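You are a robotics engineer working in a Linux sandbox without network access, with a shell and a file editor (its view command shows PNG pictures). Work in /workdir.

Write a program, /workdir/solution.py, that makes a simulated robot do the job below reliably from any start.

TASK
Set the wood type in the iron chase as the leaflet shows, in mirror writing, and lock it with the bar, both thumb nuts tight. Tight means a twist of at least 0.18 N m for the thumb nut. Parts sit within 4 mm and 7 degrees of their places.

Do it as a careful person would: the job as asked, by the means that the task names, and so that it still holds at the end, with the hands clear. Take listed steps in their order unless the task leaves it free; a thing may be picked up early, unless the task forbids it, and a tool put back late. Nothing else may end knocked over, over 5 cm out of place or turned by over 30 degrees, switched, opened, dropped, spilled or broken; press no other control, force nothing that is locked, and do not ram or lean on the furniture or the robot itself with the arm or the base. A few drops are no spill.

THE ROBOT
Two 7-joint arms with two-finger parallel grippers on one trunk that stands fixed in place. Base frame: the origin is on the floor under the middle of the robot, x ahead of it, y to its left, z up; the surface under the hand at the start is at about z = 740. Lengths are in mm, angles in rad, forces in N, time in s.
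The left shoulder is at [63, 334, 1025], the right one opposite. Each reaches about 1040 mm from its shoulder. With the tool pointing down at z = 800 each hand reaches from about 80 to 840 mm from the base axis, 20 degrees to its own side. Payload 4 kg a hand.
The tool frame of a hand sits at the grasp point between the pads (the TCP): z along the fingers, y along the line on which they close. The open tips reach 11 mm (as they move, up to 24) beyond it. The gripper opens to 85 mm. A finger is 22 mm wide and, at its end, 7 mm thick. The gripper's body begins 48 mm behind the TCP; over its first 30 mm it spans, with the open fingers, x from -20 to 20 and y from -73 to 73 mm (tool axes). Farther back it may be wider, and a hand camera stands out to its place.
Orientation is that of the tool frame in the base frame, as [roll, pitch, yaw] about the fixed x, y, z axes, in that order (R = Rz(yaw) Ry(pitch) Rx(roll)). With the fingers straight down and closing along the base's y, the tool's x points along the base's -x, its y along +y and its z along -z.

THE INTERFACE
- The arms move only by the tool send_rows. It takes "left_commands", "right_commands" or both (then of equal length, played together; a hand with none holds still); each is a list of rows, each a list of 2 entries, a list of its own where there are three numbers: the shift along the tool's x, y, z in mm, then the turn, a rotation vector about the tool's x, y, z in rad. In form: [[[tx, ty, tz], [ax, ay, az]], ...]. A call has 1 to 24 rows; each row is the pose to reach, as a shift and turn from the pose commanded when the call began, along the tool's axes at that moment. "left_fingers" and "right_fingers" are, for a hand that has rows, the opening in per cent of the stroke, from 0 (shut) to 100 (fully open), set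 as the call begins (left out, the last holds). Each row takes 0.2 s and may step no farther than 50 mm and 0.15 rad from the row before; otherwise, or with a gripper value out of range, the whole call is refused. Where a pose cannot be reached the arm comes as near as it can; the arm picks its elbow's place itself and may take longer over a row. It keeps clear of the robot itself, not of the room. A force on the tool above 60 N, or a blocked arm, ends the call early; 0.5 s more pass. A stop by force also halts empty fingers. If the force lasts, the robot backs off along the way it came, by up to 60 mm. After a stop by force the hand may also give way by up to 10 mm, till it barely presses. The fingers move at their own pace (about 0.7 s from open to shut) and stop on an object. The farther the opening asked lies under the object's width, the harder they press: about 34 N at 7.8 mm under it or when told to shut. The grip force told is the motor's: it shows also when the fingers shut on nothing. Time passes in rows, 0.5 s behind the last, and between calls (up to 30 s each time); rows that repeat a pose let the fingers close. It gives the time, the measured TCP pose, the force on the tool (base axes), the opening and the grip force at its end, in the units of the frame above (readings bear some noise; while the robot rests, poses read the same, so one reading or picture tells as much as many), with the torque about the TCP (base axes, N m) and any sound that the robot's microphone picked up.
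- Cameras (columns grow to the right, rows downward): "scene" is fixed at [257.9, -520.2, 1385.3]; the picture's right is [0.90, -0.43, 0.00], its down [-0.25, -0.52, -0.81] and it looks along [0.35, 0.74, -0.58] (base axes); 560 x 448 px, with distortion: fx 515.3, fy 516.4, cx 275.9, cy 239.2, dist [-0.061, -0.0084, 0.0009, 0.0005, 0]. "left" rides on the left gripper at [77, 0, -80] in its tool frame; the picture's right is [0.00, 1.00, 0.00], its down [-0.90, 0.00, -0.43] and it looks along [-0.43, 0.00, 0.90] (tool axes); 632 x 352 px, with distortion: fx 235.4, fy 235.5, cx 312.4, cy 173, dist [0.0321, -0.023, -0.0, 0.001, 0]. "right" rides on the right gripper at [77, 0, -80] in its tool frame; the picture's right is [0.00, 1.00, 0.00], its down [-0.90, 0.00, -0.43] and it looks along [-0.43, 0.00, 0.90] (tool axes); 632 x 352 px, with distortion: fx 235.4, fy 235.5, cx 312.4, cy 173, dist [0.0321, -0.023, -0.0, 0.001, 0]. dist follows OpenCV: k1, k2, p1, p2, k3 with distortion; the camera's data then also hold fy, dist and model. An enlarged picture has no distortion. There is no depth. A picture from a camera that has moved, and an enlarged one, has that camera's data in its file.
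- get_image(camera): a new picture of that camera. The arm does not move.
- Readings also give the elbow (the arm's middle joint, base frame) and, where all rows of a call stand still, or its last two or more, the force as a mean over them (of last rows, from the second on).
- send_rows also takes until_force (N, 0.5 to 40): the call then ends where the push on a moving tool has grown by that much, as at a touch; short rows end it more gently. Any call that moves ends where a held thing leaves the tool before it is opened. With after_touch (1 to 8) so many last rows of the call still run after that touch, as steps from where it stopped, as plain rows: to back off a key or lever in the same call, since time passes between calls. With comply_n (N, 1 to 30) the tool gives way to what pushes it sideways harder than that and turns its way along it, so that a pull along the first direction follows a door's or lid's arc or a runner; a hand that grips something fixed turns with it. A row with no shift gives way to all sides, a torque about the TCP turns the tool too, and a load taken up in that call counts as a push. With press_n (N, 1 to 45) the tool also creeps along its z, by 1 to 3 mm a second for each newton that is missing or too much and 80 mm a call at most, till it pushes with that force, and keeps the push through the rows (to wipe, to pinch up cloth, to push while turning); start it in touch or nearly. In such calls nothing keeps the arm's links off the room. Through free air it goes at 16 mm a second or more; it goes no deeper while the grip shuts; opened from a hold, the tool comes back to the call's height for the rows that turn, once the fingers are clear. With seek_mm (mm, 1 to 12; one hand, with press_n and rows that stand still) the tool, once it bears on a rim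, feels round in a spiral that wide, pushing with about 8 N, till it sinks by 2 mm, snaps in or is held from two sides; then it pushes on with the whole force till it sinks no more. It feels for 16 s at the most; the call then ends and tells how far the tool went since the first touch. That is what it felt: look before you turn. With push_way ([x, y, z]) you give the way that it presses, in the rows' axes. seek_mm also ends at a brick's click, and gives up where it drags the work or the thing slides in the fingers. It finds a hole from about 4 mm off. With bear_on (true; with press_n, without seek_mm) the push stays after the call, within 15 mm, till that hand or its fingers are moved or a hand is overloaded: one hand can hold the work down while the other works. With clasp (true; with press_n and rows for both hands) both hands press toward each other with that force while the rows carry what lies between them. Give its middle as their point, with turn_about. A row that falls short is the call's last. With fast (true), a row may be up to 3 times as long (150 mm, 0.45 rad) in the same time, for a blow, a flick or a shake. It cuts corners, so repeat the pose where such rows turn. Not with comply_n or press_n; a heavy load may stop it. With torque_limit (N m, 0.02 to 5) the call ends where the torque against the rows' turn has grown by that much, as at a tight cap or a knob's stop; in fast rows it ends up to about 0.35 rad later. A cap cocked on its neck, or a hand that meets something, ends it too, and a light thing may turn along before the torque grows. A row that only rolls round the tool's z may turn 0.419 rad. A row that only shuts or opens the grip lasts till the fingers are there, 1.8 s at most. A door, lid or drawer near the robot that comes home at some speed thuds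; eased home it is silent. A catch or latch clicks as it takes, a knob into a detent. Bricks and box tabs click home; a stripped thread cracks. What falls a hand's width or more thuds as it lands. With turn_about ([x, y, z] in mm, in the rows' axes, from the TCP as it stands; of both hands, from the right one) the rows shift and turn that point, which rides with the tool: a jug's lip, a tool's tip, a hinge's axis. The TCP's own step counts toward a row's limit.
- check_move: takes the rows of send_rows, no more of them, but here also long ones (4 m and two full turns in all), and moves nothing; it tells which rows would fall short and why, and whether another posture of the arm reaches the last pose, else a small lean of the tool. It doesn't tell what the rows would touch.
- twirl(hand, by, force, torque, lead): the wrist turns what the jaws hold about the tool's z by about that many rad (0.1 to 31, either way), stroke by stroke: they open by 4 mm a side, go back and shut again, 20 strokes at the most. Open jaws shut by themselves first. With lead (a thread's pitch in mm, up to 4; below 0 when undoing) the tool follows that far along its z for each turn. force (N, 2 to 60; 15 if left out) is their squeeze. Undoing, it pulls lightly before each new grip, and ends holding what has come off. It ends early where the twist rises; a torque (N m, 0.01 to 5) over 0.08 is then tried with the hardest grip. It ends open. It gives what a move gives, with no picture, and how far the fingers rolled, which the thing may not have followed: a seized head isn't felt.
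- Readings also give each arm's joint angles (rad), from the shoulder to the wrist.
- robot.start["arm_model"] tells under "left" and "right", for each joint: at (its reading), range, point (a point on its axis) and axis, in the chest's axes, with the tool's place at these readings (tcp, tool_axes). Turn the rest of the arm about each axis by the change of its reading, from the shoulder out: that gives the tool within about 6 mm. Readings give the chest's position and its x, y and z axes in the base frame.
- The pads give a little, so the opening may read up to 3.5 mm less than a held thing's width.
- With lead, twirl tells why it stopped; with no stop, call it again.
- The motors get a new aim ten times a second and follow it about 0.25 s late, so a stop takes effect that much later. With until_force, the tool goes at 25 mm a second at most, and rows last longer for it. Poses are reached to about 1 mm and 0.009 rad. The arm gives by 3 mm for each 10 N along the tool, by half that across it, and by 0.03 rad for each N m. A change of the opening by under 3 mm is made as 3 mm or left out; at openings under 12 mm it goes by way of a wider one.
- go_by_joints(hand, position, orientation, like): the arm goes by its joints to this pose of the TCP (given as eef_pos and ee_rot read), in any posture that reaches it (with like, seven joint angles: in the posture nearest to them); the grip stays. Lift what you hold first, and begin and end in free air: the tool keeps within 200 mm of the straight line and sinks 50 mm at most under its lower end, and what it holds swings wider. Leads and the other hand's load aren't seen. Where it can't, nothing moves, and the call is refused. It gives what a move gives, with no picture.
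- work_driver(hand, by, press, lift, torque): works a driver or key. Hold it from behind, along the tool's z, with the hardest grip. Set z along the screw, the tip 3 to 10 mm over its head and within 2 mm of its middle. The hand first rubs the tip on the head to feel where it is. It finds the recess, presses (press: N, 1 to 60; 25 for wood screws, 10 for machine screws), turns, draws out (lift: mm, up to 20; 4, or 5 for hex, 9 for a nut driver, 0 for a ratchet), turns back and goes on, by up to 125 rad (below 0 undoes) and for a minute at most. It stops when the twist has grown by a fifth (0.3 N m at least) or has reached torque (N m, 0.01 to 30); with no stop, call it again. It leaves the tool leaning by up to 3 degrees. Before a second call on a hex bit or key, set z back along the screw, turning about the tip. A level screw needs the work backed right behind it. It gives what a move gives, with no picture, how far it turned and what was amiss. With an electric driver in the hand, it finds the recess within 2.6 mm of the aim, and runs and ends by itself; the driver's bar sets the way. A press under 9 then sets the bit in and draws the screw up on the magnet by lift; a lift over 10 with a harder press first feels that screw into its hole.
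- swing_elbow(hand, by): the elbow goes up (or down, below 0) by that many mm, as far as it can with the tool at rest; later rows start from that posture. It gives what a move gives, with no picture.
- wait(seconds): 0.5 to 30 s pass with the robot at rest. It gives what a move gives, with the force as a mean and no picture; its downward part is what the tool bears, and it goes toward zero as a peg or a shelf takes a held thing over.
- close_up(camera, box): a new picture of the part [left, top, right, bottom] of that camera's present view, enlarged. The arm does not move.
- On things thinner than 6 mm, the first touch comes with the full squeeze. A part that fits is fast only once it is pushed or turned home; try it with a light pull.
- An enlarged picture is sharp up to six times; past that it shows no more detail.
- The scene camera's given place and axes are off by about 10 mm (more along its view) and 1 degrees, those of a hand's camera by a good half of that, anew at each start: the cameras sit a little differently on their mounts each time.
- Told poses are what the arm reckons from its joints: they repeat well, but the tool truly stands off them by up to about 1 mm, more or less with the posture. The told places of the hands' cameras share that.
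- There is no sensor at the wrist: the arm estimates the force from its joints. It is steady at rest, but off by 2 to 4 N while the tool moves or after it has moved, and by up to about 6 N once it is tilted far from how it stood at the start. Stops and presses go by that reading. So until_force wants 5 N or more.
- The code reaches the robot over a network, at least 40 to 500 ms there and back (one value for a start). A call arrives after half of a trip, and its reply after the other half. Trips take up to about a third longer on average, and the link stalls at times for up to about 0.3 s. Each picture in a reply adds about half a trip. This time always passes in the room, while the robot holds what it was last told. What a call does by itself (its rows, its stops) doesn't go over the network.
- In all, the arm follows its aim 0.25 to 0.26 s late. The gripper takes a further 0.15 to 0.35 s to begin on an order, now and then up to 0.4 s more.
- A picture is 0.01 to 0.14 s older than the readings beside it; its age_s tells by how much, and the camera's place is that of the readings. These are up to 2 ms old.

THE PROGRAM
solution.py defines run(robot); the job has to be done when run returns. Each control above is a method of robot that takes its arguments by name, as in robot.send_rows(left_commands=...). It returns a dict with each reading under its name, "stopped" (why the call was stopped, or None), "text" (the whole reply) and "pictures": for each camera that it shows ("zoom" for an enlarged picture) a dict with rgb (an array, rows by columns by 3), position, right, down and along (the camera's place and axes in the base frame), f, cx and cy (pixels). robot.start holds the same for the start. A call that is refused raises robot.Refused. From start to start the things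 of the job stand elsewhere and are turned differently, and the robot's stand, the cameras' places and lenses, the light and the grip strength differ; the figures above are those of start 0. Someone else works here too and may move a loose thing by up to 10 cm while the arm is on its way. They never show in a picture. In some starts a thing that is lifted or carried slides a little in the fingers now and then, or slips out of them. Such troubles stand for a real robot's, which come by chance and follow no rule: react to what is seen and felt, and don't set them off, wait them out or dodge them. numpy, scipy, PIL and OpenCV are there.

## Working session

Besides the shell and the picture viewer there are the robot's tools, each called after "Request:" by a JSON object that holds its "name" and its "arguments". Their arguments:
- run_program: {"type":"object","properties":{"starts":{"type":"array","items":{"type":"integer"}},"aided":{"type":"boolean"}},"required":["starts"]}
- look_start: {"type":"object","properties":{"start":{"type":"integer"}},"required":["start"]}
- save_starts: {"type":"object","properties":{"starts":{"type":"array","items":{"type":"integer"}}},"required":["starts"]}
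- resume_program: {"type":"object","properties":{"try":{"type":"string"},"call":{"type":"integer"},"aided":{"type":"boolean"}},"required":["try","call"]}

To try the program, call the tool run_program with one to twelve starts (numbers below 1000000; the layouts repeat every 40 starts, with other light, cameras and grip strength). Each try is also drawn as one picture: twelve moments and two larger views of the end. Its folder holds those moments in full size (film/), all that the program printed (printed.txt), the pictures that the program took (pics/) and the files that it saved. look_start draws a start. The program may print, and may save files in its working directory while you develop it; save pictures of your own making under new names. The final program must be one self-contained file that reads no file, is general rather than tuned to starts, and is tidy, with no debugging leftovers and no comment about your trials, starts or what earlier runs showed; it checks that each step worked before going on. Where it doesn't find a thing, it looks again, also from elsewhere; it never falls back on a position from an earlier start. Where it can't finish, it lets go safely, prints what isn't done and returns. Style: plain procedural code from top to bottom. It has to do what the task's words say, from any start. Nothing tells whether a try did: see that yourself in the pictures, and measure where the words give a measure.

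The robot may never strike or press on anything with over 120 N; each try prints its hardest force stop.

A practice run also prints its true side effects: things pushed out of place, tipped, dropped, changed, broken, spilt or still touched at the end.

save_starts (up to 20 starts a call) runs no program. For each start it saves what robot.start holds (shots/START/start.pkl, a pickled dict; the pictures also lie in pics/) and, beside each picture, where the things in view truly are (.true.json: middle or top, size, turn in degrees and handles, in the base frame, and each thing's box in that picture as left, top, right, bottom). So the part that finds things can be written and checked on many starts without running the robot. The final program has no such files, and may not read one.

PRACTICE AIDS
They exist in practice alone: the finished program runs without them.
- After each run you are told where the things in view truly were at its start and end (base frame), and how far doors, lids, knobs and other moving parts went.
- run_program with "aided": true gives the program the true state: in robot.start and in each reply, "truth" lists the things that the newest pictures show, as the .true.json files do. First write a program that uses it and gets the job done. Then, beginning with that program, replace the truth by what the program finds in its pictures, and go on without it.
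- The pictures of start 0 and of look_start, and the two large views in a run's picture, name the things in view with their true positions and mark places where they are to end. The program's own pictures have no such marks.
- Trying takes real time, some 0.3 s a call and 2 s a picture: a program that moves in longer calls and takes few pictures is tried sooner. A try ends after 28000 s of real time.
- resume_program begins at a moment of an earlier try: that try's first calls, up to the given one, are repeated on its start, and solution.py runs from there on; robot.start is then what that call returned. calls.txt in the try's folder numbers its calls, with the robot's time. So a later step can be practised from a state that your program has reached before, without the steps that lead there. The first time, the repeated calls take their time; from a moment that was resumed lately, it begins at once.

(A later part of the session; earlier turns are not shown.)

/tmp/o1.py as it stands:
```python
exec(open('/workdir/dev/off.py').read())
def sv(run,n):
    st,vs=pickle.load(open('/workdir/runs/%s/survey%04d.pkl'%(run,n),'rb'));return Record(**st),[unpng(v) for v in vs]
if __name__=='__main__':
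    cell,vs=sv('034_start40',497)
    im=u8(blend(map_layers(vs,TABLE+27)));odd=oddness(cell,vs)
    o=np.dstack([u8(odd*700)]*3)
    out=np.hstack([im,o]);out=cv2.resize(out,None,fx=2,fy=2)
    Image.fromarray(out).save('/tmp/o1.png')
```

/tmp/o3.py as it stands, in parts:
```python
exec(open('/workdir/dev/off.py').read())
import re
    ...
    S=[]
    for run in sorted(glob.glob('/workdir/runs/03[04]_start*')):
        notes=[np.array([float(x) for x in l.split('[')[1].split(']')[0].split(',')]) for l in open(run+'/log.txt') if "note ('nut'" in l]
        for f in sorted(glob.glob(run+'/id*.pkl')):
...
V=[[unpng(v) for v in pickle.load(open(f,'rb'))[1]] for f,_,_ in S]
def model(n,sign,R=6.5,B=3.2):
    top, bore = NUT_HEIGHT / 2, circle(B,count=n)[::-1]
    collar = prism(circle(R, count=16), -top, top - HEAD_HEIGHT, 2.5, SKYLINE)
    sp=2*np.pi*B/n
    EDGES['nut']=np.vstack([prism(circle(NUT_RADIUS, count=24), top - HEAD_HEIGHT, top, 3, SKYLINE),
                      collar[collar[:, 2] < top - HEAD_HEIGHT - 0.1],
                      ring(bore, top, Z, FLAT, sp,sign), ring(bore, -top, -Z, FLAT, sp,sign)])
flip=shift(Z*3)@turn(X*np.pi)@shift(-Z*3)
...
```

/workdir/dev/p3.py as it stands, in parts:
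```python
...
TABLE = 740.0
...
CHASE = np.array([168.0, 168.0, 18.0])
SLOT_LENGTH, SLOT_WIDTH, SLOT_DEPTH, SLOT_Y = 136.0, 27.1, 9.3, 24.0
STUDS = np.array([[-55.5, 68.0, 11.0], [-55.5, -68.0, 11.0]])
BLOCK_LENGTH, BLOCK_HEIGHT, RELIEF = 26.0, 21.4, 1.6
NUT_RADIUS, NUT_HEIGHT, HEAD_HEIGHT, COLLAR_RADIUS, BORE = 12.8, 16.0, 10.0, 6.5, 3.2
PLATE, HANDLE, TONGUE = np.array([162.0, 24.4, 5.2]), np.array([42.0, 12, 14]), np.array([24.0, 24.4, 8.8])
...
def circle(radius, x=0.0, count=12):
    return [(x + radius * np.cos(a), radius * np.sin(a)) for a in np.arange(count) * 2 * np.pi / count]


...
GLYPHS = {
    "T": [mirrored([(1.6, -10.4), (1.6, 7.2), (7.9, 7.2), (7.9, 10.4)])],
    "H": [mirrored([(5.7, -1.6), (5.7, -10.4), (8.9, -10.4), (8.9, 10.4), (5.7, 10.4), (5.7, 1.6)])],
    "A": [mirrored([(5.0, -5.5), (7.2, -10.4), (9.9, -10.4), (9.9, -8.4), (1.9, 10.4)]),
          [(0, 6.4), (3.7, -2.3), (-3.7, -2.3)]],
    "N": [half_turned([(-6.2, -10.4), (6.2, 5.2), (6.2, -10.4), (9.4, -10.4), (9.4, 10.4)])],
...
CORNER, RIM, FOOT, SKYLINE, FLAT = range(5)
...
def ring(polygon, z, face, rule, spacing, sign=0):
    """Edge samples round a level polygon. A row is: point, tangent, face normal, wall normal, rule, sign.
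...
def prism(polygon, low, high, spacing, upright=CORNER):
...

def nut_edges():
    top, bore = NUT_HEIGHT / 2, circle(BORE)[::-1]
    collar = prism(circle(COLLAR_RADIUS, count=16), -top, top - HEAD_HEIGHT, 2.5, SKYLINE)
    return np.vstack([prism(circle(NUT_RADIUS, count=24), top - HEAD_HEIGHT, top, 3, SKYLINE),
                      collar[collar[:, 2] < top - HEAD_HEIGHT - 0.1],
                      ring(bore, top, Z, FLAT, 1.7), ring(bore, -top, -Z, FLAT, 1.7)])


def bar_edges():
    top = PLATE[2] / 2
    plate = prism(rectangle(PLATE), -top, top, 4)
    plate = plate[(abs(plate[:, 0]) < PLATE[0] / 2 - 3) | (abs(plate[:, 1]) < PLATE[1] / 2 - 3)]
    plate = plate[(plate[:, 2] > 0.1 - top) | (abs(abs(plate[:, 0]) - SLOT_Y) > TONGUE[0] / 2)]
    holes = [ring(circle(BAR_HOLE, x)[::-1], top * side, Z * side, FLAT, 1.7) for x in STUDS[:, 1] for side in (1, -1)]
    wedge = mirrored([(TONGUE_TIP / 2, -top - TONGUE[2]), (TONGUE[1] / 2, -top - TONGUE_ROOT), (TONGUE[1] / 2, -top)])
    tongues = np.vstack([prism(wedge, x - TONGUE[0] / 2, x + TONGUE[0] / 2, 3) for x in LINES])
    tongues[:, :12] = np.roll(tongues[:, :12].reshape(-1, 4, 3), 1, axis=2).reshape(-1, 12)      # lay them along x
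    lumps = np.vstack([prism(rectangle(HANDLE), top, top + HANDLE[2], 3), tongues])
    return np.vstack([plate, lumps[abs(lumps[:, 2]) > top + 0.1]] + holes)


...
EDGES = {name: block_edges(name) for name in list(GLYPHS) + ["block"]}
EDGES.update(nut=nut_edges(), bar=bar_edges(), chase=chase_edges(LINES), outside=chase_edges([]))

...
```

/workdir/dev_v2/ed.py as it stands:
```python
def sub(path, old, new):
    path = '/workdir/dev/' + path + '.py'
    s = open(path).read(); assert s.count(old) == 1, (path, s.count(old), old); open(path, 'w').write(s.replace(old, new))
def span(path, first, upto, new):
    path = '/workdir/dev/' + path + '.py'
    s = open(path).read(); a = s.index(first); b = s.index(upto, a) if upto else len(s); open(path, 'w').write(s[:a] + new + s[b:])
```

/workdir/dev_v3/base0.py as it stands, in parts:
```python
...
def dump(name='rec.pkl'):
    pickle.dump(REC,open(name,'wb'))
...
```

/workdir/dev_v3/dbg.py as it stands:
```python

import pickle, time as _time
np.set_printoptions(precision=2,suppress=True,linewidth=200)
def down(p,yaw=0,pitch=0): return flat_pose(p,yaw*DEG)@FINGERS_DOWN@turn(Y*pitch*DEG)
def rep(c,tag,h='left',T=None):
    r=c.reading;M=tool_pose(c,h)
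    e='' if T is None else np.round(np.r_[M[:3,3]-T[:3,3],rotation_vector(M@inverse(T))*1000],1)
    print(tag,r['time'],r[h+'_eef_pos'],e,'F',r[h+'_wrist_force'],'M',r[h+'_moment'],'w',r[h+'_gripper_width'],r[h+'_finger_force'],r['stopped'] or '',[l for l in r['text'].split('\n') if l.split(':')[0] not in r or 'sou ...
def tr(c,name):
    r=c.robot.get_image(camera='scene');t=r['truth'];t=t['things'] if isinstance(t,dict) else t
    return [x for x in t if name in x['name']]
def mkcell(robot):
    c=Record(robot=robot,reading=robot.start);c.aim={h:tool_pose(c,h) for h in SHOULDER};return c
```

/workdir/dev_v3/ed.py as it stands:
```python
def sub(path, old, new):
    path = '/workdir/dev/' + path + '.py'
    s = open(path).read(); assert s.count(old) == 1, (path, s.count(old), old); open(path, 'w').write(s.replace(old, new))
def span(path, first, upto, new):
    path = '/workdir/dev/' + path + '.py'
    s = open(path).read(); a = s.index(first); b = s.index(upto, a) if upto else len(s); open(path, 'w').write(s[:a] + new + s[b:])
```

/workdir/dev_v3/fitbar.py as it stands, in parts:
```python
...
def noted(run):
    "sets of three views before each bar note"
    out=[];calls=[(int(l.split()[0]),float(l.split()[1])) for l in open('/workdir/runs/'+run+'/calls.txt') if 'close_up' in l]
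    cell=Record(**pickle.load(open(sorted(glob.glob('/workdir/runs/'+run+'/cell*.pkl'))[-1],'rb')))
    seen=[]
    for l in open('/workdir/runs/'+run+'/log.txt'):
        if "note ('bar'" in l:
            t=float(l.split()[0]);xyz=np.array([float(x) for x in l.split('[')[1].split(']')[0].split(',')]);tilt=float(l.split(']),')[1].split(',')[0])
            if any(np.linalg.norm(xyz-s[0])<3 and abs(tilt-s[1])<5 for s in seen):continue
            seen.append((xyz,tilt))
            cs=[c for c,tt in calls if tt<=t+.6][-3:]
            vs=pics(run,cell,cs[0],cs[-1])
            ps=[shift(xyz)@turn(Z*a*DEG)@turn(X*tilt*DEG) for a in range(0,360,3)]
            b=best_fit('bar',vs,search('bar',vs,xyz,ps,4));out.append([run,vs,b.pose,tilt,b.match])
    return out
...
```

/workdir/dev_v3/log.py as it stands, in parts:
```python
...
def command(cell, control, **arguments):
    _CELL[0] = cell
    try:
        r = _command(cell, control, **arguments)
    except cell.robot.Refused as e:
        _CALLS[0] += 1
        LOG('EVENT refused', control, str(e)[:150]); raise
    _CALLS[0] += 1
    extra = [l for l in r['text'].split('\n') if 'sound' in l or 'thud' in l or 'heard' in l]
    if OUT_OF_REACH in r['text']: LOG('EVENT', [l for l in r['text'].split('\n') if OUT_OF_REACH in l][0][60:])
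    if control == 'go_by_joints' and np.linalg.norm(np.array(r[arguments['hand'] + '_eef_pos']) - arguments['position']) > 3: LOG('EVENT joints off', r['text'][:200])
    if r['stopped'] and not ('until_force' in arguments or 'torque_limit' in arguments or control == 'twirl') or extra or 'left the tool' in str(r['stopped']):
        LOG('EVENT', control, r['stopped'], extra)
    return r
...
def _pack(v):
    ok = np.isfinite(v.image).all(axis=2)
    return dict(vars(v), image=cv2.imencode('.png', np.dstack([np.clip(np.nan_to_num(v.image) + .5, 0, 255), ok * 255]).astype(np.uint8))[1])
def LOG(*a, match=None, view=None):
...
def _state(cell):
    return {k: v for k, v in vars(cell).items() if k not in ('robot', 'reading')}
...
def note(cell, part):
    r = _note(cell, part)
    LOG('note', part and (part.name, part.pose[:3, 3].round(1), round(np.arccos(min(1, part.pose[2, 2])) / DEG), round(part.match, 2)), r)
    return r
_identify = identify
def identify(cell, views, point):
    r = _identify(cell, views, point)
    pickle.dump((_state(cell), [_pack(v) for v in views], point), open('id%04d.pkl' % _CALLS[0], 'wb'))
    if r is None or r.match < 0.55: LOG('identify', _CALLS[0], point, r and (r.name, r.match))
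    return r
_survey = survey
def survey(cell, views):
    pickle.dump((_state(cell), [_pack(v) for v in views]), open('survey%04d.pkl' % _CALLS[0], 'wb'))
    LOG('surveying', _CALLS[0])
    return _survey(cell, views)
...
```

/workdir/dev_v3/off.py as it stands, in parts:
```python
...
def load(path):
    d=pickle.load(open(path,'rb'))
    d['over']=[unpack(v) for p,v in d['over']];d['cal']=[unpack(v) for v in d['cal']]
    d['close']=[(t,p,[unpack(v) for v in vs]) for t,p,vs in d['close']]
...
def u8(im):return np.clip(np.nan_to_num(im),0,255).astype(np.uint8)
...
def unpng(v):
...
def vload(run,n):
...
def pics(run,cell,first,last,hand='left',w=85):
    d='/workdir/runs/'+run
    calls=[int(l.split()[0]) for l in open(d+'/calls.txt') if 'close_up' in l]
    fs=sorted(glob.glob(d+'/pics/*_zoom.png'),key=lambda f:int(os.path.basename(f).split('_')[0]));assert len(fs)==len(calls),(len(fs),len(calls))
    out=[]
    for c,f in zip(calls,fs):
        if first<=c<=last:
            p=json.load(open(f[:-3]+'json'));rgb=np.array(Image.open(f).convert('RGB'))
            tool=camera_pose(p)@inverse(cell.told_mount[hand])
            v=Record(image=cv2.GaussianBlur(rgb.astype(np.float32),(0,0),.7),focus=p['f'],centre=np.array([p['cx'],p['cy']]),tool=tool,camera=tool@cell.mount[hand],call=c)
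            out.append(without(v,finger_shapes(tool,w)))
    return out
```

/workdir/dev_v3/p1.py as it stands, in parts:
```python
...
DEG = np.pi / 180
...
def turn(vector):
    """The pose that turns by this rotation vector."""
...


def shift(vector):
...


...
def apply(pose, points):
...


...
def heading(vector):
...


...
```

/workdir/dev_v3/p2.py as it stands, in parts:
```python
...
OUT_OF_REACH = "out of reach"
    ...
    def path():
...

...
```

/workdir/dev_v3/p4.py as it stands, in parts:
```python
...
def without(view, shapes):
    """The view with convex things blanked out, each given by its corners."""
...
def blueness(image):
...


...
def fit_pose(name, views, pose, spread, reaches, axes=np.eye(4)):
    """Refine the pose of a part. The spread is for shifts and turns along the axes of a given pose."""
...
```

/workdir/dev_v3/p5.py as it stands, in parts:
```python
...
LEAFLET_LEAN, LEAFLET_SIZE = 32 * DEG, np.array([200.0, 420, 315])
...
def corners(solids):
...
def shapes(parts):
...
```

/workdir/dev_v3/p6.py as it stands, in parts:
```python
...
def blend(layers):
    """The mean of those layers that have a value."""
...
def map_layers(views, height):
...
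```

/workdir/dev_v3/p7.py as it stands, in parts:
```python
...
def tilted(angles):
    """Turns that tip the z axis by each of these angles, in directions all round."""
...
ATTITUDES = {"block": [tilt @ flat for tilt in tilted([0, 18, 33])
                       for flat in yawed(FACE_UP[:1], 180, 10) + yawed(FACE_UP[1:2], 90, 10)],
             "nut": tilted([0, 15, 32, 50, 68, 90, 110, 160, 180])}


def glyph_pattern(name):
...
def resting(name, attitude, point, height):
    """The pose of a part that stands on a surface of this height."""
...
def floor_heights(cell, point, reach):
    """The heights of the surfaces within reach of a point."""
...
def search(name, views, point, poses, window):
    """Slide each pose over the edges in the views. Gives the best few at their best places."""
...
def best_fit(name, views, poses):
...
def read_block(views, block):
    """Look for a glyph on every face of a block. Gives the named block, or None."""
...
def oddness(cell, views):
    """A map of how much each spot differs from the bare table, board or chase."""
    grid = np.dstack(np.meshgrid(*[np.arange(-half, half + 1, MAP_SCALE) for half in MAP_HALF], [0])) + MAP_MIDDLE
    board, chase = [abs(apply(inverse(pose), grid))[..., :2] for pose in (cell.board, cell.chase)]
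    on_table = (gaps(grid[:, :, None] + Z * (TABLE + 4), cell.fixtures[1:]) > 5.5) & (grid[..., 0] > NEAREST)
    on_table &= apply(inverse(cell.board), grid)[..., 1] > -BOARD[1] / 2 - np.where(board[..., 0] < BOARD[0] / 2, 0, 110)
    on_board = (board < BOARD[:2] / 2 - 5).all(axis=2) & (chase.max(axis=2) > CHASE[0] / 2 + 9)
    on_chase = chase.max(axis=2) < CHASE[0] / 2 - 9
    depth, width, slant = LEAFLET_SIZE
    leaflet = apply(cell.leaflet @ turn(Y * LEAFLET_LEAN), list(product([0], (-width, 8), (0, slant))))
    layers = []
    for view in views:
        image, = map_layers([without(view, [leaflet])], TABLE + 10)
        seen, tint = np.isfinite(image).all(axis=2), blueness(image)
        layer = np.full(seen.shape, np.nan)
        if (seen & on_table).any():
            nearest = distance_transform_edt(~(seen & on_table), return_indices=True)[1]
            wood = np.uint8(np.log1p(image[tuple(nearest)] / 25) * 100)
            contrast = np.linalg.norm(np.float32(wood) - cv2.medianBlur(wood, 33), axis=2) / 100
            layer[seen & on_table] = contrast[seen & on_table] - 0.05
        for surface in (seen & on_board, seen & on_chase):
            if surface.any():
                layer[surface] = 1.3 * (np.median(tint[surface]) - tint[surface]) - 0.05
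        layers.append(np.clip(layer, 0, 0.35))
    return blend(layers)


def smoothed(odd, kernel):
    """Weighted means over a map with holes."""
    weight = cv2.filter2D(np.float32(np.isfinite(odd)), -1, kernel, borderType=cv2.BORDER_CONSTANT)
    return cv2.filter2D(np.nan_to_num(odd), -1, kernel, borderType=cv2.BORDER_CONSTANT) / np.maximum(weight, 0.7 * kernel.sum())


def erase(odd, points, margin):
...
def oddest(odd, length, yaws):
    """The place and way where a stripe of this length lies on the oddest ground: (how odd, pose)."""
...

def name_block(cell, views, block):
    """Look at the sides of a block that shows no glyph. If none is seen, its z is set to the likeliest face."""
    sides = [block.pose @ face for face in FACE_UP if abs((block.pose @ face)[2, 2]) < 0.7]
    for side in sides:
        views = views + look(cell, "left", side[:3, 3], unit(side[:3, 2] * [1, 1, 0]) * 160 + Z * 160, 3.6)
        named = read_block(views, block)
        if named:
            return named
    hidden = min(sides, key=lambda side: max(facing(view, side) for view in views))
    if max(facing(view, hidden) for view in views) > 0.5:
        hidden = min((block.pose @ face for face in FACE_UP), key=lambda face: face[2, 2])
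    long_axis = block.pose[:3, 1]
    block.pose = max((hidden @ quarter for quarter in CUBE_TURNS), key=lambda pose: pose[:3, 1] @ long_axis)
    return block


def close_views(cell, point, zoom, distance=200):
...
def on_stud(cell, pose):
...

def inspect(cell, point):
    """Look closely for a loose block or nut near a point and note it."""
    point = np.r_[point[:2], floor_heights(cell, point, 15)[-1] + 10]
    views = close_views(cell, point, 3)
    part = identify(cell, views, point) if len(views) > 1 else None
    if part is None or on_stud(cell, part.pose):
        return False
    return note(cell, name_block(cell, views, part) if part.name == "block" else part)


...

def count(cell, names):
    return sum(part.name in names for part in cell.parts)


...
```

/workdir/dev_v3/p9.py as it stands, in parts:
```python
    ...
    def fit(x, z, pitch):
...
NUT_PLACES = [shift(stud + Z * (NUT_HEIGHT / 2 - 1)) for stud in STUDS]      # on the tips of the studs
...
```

```bash
cd /workdir; export OMP_NUM_THREADS=1; sed -i 's/ring(bore, -top, -Z, FLAT, sp,sign)/ring(bore, -top, -Z, FLAT, sp,-sign)/; s/^for a in .*/for a in [(24,-1),(36,-1),(36,-1,6.0),(36,-1,7.0),(36,-1,6.5,3.0),(36,-1,6.5,2.8)]:/' /tmp/o3.py; python3 /tmp/o3.py
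```

```text
[1, 2, 0, 1, 1, 1, 0, 1, 2, 1, 0, 1, 0, 1, 1, 64, 0, 1, 1, 1, 1, 1, 3, 48, 0, 1, 0, 1, 11, 1, 3, 12, 12, 1, 1, 0, 2, 2, 2, 1, 1, 2, 1, 2, 2, 91, 91]
(24, -1) 0.778 
 [85, 77, 79, 87, 83, 80, 87, 74, 82, 80, 76, 84, 87, 86, 82, 71, 81, 81, 78, 86, 74, 76, 53, 79, 84, 84, 90, 83, 80, 70, 71, 67, 80, 78, 80, 83, 73, 74, 81, 69, 68, 74, 80, 73, 77, 63, 66] 
 [37, 34, 34, 39, 37, 34, 40, 33, 37, 37, 35, 34, 40, 41, 36, 38, 38, 37, 34, 38, 32, 34, -8, 40, 36, 36, 40, 38, 42, 30, 29, 28, 41, 34, 38, 40, 32, 33, 38, 29, 29, 33, 35, 33, 36, 25, 31]
(36, -1) 0.787 
 [86, 78, 80, 88, 84, 81, 88, 75, 83, 80, 76, 87, 89, 88, 84, 72, 82, 83, 80, 88, 75, 78, 50, 81, 86, 86, 91, 84, 82, 71, 71, 67, 82, 79, 82, 85, 74, 74, 81, 69, 68, 74, 80, 72, 77, 64, 68] 
 [39, 38, 37, 42, 41, 38, 44, 35, 40, 40, 37, 36, 44, 45, 40, 42, 42, 41, 38, 42, 34, 37, -15, 46, 39, 40, 44, 41, 45, 32, 31, 29, 43, 37, 41, 44, 35, 37, 40, 31, 32, 36, 38, 35, 38, 29, 35]
(36, -1, 6.0) 0.785 
 [86, 78, 80, 88, 84, 81, 88, 75, 83, 80, 76, 87, 89, 88, 84, 71, 82, 83, 80, 88, 75, 78, 50, 80, 86, 86, 91, 84, 82, 71, 71, 67, 82, 79, 82, 85, 74, 74, 81, 69, 68, 74, 80, 72, 77, 60, 62] 
 [39, 38, 37, 43, 41, 38, 45, 35, 41, 41, 38, 37, 45, 44, 41, 42, 42, 40, 37, 43, 34, 36, -12, 44, 39, 41, 44, 42, 45, 33, 32, 29, 43, 37, 40, 44, 35, 36, 40, 32, 31, 36, 39, 35, 39, 25, 31]
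(36, -1, 7.0) 0.789 
 [86, 78, 80, 88, 84, 81, 88, 75, 83, 80, 76, 87, 89, 88, 84, 72, 82, 83, 80, 88, 75, 78, 50, 83, 86, 86, 91, 84, 82, 71, 71, 67, 82, 79, 82, 85, 74, 74, 81, 69, 68, 74, 80, 72, 77, 66, 72] 
 [39, 37, 37, 42, 41, 37, 44, 35, 40, 40, 37, 36, 44, 44, 39, 42, 41, 40, 37, 41, 34, 36, -20, 47, 39, 40, 43, 40, 44, 33, 32, 29, 43, 37, 40, 43, 35, 37, 40, 31, 32, 36, 37, 35, 37, 29, 41]
(36, -1, 6.5, 3.0) 0.759 
 [84, 81, 74, 79, 80, 76, 82, 72, 83, 83, 76, 74, 79, 78, 76, 71, 86, 77, 73, 78, 68, 71, 46, 75, 77, 78, 83, 79, 77, 67, 71, 67, 79, 75, 76, 78, 76, 78, 84, 72, 72, 76, 83, 77, 82, 65, 70] 
 [31, 39, 32, 34, 34, 32, 36, 30, 39, 39, 34, 25, 34, 35, 32, 42, 41, 33, 31, 33, 29, 31, -14, 39, 30, 31, 35, 34, 39, 26, 30, 29, 39, 31, 34, 35, 33, 37, 40, 30, 31, 34, 39, 36, 39, 29, 39]
(36, -1, 6.5, 2.8) 0.646 
 [69, 71, 62, 62, 65, 62, 67, 62, 70, 72, 67, 56, 62, 61, 62, 68, 73, 60, 58, 61, 58, 60, 43, 66, 61, 62, 66, 64, 64, 59, 63, 61, 64, 64, 63, 61, 69, 72, 73, 66, 68, 69, 73, 72, 73, 64, 67] 
 [18, 29, 23, 21, 21, 22, 23, 23, 28, 30, 27, 13, 20, 22, 22, 39, 29, 21, 22, 20, 21, 23, -9, 31, 19, 19, 21, 23, 29, 23, 24, 26, 27, 23, 25, 22, 29, 29, 30, 27, 27, 28, 30, 29, 30, 28, 36]
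```

```bash
cd /workdir; export OMP_NUM_THREADS=1; cat > /tmp/o4.py <<'E'
exec(open('/workdir/dev/off.py').read())
src=open('/tmp/o3.py').read();exec(src[src.index('def model'):src.index('flip=')].replace('sp,sign), ring(bore, -top, -Z, FLAT, sp,sign','sp,sign), ring(bore, -top, -Z, FLAT, sp,-sign'))
S=[];G=[]
for run in ['034_start43','034_start45','034_start48','030_start53','030_start23','030_start44']:
    d='/workdir/runs/'+run
    calls=[(int(l.split()[0]),float(l.split()[1])) for l in open(d+'/calls.txt') if 'close_up' in l]
    cells=sorted(glob.glob(d+'/cell*.pkl'));cell=Record(**pickle.load(open(cells[-1],'rb')))
    for l in open(d+'/log.txt'):
        if ' see_nut ' in l:
            t=float(l.split()[0]);cs=[c for c,tt in calls if tt<=t+.6][-3:];vs=pics(run,cell,cs[0],cs[-1])
            off=np.array([float(x) for x in l.split('[')[1].split(']')[0].split()])
            ps=[shift(off)@cell.chase@p for p in NUT_PLACES];b=best_fit('nut',vs,ps);S.append((vs,b.pose,off[2]))
        if ' nut ' in l and '#' in l:
            v,n,p=vload(run,int(l.split('#')[1]));G.append((l.split()[1],v,p))
for a in [(12,0),(36,0,7.0),(36,-1,7.0),(24,-1,7.0)]:
    model(*a);print(a)
    fs=[best_fit('nut',vs,[p]) for vs,p,o in S]
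    for sel in (lambda o:o>-2,lambda o:o<=-2):print([(int(f.match*100),round(float(f.pose[2,3]-p[2,3]),1)) for f,(vs,p,o) in zip(fs,S) if sel(o)])
    for k in ('pick','grip','sits'):print(k,[int(100*fit_pose('nut',[v],p,[3,3,.5,.5,.5,2],[3,2.2,1.5,1.2])[1]) for kk,v,p in G if kk==k])
E
python3 /tmp/o4.py
```

```text
(12, 0)
[(73, -0.0), (76, 0.0), (76, 0.0), (77, -0.0), (64, 0.0), (61, 0.0), (78, -0.0), (80, 0.0), (69, -0.0), (75, -0.0), (84, -0.0), (77, 0.0)]
[(76, 0.0), (71, -0.0), (78, -0.0), (73, 0.0), (71, 0.0), (75, 0.0), (82, 0.0), (78, -0.0), (72, 0.0), (78, -0.0), (77, 0.0), (77, 0.1)]
pick [78, 75, 78, 58, 70, 77, 81, 75, 77, 84, 82, 77, 64, 62, 79, 64, 77, 74, 80, 79, 75, 75, 86, 59, 66, 75, 69, 77, 81, 79, 85]
grip [81, 61, 87, 90, 77, 70, 73, 89, 73, 90, 85, 76, 76, 65]
sits [90, 79, 81, 81, 82, 69, 80, 82, 80, 88, 72, 76]
(36, 0, 7.0)
[(78, 0.0), (83, -0.0), (81, -0.0), (85, -0.1), (67, -0.0), (63, -0.1), (82, -0.0), (86, 0.1), (73, 0.1), (77, -0.0), (88, -0.0), (82, 0.0)]
[(81, 0.0), (75, 0.0), (83, -0.0), (78, 0.0), (73, 0.0), (77, -0.0), (84, 0.1), (83, -0.0), (75, 0.0), (80, -0.0), (80, 0.1), (81, 0.1)]
pick [86, 83, 87, 44, 81, 86, 87, 83, 85, 90, 88, 85, 73, 69, 82, 71, 81, 82, 85, 86, 83, 84, 90, 71, 78, 82, 77, 85, 88, 82, 88]
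grip [84, 50, 91, 95, 86, 82, 80, 88, 74, 95, 91, 85, 78, 74]
sits [94, 86, 88, 87, 84, 72, 86, 88, 82, 87, 79, 83]
(36, -1, 7.0)
[(74, -0.0), (83, -0.0), (81, -0.0), (85, -0.1), (67, -0.0), (63, -0.1), (82, -0.0), (86, 0.1), (73, 0.1), (77, -0.0), (89, -0.0), (82, 0.0)]
[(81, 0.0), (75, 0.0), (83, -0.0), (78, 0.0), (73, 0.0), (77, -0.0), (84, 0.1), (83, -0.0), (75, 0.0), (80, -0.0), (80, 0.1), (81, 0.1)]
pick [86, 83, 87, 40, 81, 86, 87, 83, 85, 90, 88, 85, 73, 69, 82, 71, 80, 82, 85, 86, 83, 81, 90, 71, 78, 82, 77, 85, 88, 82, 85]
grip [82, 44, 91, 95, 86, 82, 80, 88, 44, 95, 91, 85, 71, 69]
sits [94, 86, 88, 87, 84, 72, 86, 88, 82, 87, 79, 83]
(24, -1, 7.0)
[(74, -0.0), (81, -0.0), (80, -0.0), (83, -0.0), (66, 0.0), (62, -0.0), (81, -0.0), (84, 0.1), (72, 0.0), (76, -0.0), (87, -0.0), (80, 0.0)]
[(79, 0.0), (74, 0.0), (81, -0.0), (76, 0.0), (72, 0.0), (76, -0.0), (84, 0.1), (81, -0.0), (74, 0.0), (79, -0.0), (79, 0.0), (80, 0.1)]
pick [83, 81, 85, 45, 78, 83, 85, 81, 83, 88, 86, 82, 70, 66, 80, 68, 78, 79, 83, 84, 80, 79, 89, 66, 73, 79, 73, 82, 85, 81, 85]
grip [82, 49, 90, 94, 83, 77, 78, 87, 49, 93, 89, 83, 73, 67]
sits [93, 84, 85, 85, 82, 72, 84, 86, 82, 87, 76, 81]
```

```bash
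cd /workdir; export OMP_NUM_THREADS=1; sed -i 's/^for a in .*/for a in [(36,0,7.0),(48,0,7.0),(48,0,7.0,3.1),(48,0,7.3,3.1)]:/' /tmp/o3.py; python3 /tmp/o3.py
```

```text
[1, 2, 0, 1, 1, 1, 0, 1, 2, 1, 0, 1, 0, 1, 1, 64, 0, 1, 1, 1, 1, 1, 3, 48, 0, 1, 0, 1, 11, 1, 3, 12, 12, 1, 1, 0, 2, 2, 2, 1, 1, 2, 1, 2, 2, 91, 91]
(36, 0, 7.0) 0.791 
 [86, 78, 80, 88, 84, 81, 88, 75, 83, 80, 76, 87, 89, 88, 84, 71, 82, 83, 80, 88, 75, 78, 60, 83, 86, 86, 91, 84, 82, 71, 71, 67, 82, 79, 82, 85, 74, 74, 81, 69, 68, 74, 80, 72, 77, 67, 72] 
 [38, 38, 36, 42, 39, 37, 44, 34, 40, 40, 36, 35, 43, 44, 38, 39, 41, 40, 37, 41, 33, 35, -10, 48, 39, 40, 42, 42, 44, 33, 31, 29, 43, 36, 40, 42, 34, 36, 40, 31, 31, 36, 37, 34, 36, 25, 33]
(48, 0, 7.0) 0.799 
 [87, 79, 81, 89, 85, 82, 89, 76, 83, 80, 76, 88, 90, 89, 85, 72, 82, 84, 82, 89, 75, 78, 59, 84, 87, 87, 92, 85, 83, 71, 71, 67, 83, 80, 84, 87, 74, 74, 81, 69, 68, 75, 80, 72, 77, 68, 74] 
 [40, 41, 39, 44, 42, 39, 46, 36, 42, 42, 38, 36, 46, 46, 41, 42, 44, 42, 39, 43, 34, 37, -12, 52, 41, 42, 44, 44, 46, 34, 32, 30, 45, 39, 43, 45, 36, 38, 41, 33, 33, 38, 40, 36, 39, 27, 36]
(48, 0, 7.0, 3.1) 0.801 
 [88, 83, 79, 87, 86, 81, 89, 75, 86, 85, 78, 82, 86, 87, 83, 72, 87, 83, 79, 85, 73, 77, 56, 81, 84, 85, 90, 86, 83, 70, 73, 68, 84, 79, 82, 85, 77, 78, 86, 72, 71, 78, 85, 77, 81, 69, 76] 
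 [37, 40, 36, 41, 41, 37, 43, 33, 43, 44, 36, 30, 41, 43, 39, 43, 46, 39, 36, 40, 32, 35, -14, 50, 38, 39, 40, 43, 44, 31, 31, 30, 45, 35, 40, 41, 36, 39, 43, 32, 34, 38, 40, 38, 41, 27, 38]
(48, 0, 7.3, 3.1) 0.8 
 [88, 83, 79, 87, 86, 81, 89, 75, 86, 85, 78, 82, 86, 87, 83, 71, 87, 83, 79, 85, 73, 77, 56, 81, 84, 85, 90, 86, 83, 70, 73, 68, 84, 79, 82, 85, 77, 78, 86, 72, 71, 78, 85, 77, 81, 68, 72] 
 [37, 41, 36, 41, 40, 36, 43, 33, 42, 44, 37, 30, 41, 43, 39, 42, 46, 40, 36, 39, 31, 34, -14, 50, 38, 39, 41, 43, 44, 31, 31, 31, 45, 35, 40, 41, 36, 39, 43, 32, 34, 38, 41, 38, 42, 26, 34]
```

```bash
cd /workdir; export OMP_NUM_THREADS=1; python3 - <<'E'
import sys; sys.path.insert(0,'/workdir/dev')
from ed import *
sub('p3','12.8, 16.0, 10.0, 6.5, 3.2','12.8, 16.0, 10.0, 7.0, 3.2')
span('p3','def nut_edges():','def bar_edges','''def bore_edges():
    return np.vstack([ring(circle(BORE)[::-1], side * NUT_HEIGHT / 2, Z * side, FLAT, 1.7) for side in (1, -1)])


def nut_edges():
    top = NUT_HEIGHT / 2
    collar = prism(circle(COLLAR_RADIUS, count=16), -top, top - HEAD_HEIGHT, 2.5, SKYLINE)
    return np.vstack([prism(circle(NUT_RADIUS, count=24), top - HEAD_HEIGHT, top, 3, SKYLINE),
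                      collar[collar[:, 2] < top - HEAD_HEIGHT - 0.1], bore_edges()])


''')
sub('p3','EDGES.update(nut=nut_edges(), bar=','EDGES.update(nut=nut_edges(), bore=bore_edges(), bar=')
span('p7','def identify(','def name_block','''def right_way_up(views, nut):
    """A nut's head looks the same from both sides; where its bore opens tells which is up."""
    flipped = nut.pose @ shift(Z * (NUT_HEIGHT - HEAD_HEIGHT)) @ turn(X * np.pi)
    this, other = [fit_pose("bore", views, pose, [1, 1, 1, 0, 0, 0], [1.5, 1.2])[1] for pose in (nut.pose, flipped)]
    LOG("bore", this, other)
    return best_fit("nut", views, [flipped]) if other > this + 0.2 else nut


def identify(views, point, heights, known):
    """The block or nut that close views show near a point, on a surface of one of these heights, or None."""
    bare = [without(view, shapes(known)) for view in views]
    block, nut = [best_fit(name, views, search(name, bare, point, [resting(name, attitude, point, height)
                  for attitude in ATTITUDES[name] for height in heights], 22)) for name in ("block", "nut")]
    named = read_block(views, block)
    part = named if named and named.match > nut.match else max(block, nut, key=lambda fit: fit.match)
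    if part.match < 0.43:
        return None
    return right_way_up(views, part) if part is nut else part


''')
span('p7','def inspect(cell, point):','def count(','''def inspect(cell, point, perched=False):
    """Look closely for a loose block or nut near a point and note it. A perched one lies on a set part there."""
    heights = [point[2]] if perched else floor_heights(cell, point, 30)
    point = np.r_[point[:2], (heights if perched else floor_heights(cell, point, 15))[-1] + 10]
    views = close_views(cell, point, 3)
    part = identify(views, point, heights, [] if perched else cell.parts) if len(views) > 1 else None
    if part is None or on_stud(cell, part.pose):
        return False
    return note(cell, name_block(cell, views, part) if part.name == "block" else part)


def perches(cell):
    """Points on top of the set parts, where something may have fallen."""
    tops = {"bar": [[x, 0, PLATE[2] / 2] for x in (-50, 50)], "nut": []}
    return [apply(part.pose, point) for part in cell.parts[::-1] if part.in_place
            for point in tops.get(part.name, [Z * (BLOCK_HEIGHT / 2 + RELIEF)])]


def inspect_bar(cell, pose):
    """Look closely for the bar near a pose and note it."""
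    point, along = np.r_[pose[:2, 3], TABLE + 18], heading(pose[:3, 0])
    views = close_views(cell, point, 1.8, 250)
    heights = floor_heights(cell, point, 80) + [top[2] for top in perches(cell) if np.linalg.norm(top - point) < 80][:1]
    attitudes = [turn(Z * (along + yaw * DEG)) @ turn(Y * pitch * DEG) @ turn(X * roll * DEG)
                 for yaw, pitch, roll in product(range(-9, 10, 3), range(-16, 17, 4), BAR_ROLLS)]
    poses = [resting("bar", attitude, point, height) for height in heights for attitude in attitudes]
    bar = best_fit("bar", views, search("bar", views, point, poses, 25)) if len(views) > 1 else None
    LOG("inspect_bar", bar and bar.match)
    return bar is not None and bar.match > 0.3 and note(cell, bar)


''')
sub('p7','''             "nut": tilted([0, 15, 32, 50, 68, 90, 110, 160, 180])}
''','''             "nut": tilted([0, 15, 32, 50, 68, 90, 110, 160, 180])}
BAR_ROLLS = [0, 25, -25, 65, -65, 95, -95, 115, -115, 180]
''')
span('p7','def survey(',None,'''def small_parts_known(cell):
    return count(cell, ["block", *GLYPHS]) >= len(GLYPHS) and count(cell, ["nut"]) >= len(STUDS)


def survey(cell, views):
    """Inspect what stands out in the overview and is not yet known, until all parts are."""
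    odd = oddness(cell, views)
    for _ in range(4):
        for shape in shapes(cell.parts):
            erase(odd, shape, 9)
        score, stripe = oddest(odd, 150, np.arange(0, 180, 3) * DEG)
        if count(cell, ["bar"]) or score < 0.1 or inspect_bar(cell, stripe):
            break
        erase(odd, corners([(stripe, PLATE)]), 5)
    odd = oddness(cell, views)
    for _ in range(30):
        for shape in shapes(cell.parts):
            erase(odd, shape, 9)
        score, spot = oddest(odd, 0, [0])
        if score < 0.11 or small_parts_known(cell):
            break
        if not inspect(cell, spot[:3, 3]):
            erase(odd, corners([(spot, (12, 12, 12))]), 9)
    for point in perches(cell):
        if not small_parts_known(cell):
            inspect(cell, point, perched=True)
''')
span('p7','    on_chase = chase.max(axis=2)','def smoothed','''    on_chase = chase.max(axis=2) < CHASE[0] / 2 - 6
    in_slots = (chase[..., 0] < SLOT_LENGTH / 2 + 4) & (abs(chase[..., 1] - SLOT_Y) < SLOT_WIDTH / 2 + 4)
    depth, width, slant = LEAFLET_SIZE
    leaflet = apply(cell.leaflet @ turn(Y * LEAFLET_LEAN), list(product([0], (-width, 8), (0, slant))))
    layers = []
    for view in views:
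        low, high = [map_layers([without(view, [leaflet])], z)[0] for z in (TABLE + 10, cell.chase[2, 3] + 3)]
        layer = np.full(on_table.shape, np.nan)
        table = on_table & np.isfinite(low).all(axis=2)
        if table.any():
            nearest = distance_transform_edt(~table, return_indices=True)[1]
            wood = np.uint8(np.log1p(low[tuple(nearest)] / 25) * 100)
            layer[table] = np.linalg.norm(np.float32(wood) - cv2.medianBlur(wood, 33), axis=2)[table] / 100
        for surface, cue in ((on_board, -1.3 * blueness(low)), (on_chase, -1.3 * blueness(high)),
                             (on_chase & ~in_slots, 0.4 * np.log(high[..., 2] + 25))):
            seen = surface & np.isfinite(cue)
            if seen.any():
                layer[seen] = np.fmax(layer[seen], cue[seen] - np.median(cue[seen]))
        layers.append(np.clip(layer - 0.05, 0, 0.35))
    return blend(layers)


''')
s=open('/workdir/dev/log.py').read()
s=s.replace('''def identify(cell, views, point):
    r = _identify(cell, views, point)
    pickle.dump((_state(cell), [_pack(v) for v in views], point)''','''def identify(views, point, heights, known):
    r = _identify(views, point, heights, known)
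    pickle.dump((_state(_CELL[0]), [_pack(v) for v in views], point)''')
s=s.replace('''if OUT_OF_REACH in r['text']: LOG''','''if OUT_OF_REACH in r['text'] and control != 'swing_elbow': LOG''').replace("[0][60:])","[0][40:])")
open('/workdir/dev/log.py','w').write(s)
E
cat > /tmp/o5.py <<'E'
exec(open('/tmp/o1.py').read().split("if __name__")[0])
ims=[]
for run,n in [('034_start40',497),('034_start40',50),('034_start46',575),('034_start43',593),('034_start45',int(sorted(glob.glob('/workdir/runs/034_start45/survey*'))[0][-8:-4])),('034_start48',int(sorted(glob.glob('/workdir/runs/034_start48/survey*'))[-1][-8:-4]))]:
    cell,vs=sv(run,n);odd=oddness(cell,vs)
    for sh in shapes(cell.parts):erase(odd,sh,9)
    s,p=oddest(odd,150,np.arange(0,180,3)*DEG);print(run,n,round(s,3),p[:2,3],heading(p[:3,0])/DEG)
    ims.append(np.dstack([u8(odd*700)]*3))
Image.fromarray(np.vstack([np.hstack(ims[:3]),np.hstack(ims[3:])])).save('/tmp/o1.png')
S=pickle.load(open('/tmp/nutsets.pkl','rb'))
out=[]
for f,p,m in S:
    vs=[unpng(v) for v in pickle.load(open(f,'rb'))[1]]
    fl=p@shift(Z*6)@turn(X*np.pi)
    out.append(tuple(int(100*fit_pose('bore',vs,q,[1,1,1,0,0,0],[1.5,1.2])[1]) for q in (p,fl)))
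print(out)
E
python3 /tmp/o5.py
```

```text
034_start40 497 0.18 [566. 106.] 51.0
034_start40 50 0.283 [504.  70.] 90.0
034_start46 575 0.234 [420.  -4.] 135.0
034_start43 593 0.083 [ 492. -116.] 132.0
034_start45 50 0.277 [494.  32.] 87.0
034_start48 902 0.065 [ 800. -134.] 87.0
[(93, 45), (90, 33), (81, 34), (91, 36), (91, 39), (86, 36), (94, 32), (79, 41), (91, 32), (93, 29), (83, 36), (83, 50), (92, 39), (93, 35), (88, 39), (78, 7), (94, 27), (88, 37), (86, 38), (88, 34), (74, 41), (82, 34), (49, 82), (85, 4), (88, 37), (89, 40), (93, 39), (92, 34), (89, 15), (71, 33), (74, 36), (71, 34), (92, 36), (83, 39), (87, 35), (92, 33), (82, 36), (83, 26), (92, 35), (75, 33), (73, 25), (84, 33), (90, 34), (80, 25), (86, 25), (69, 39), (98, 45)]
```

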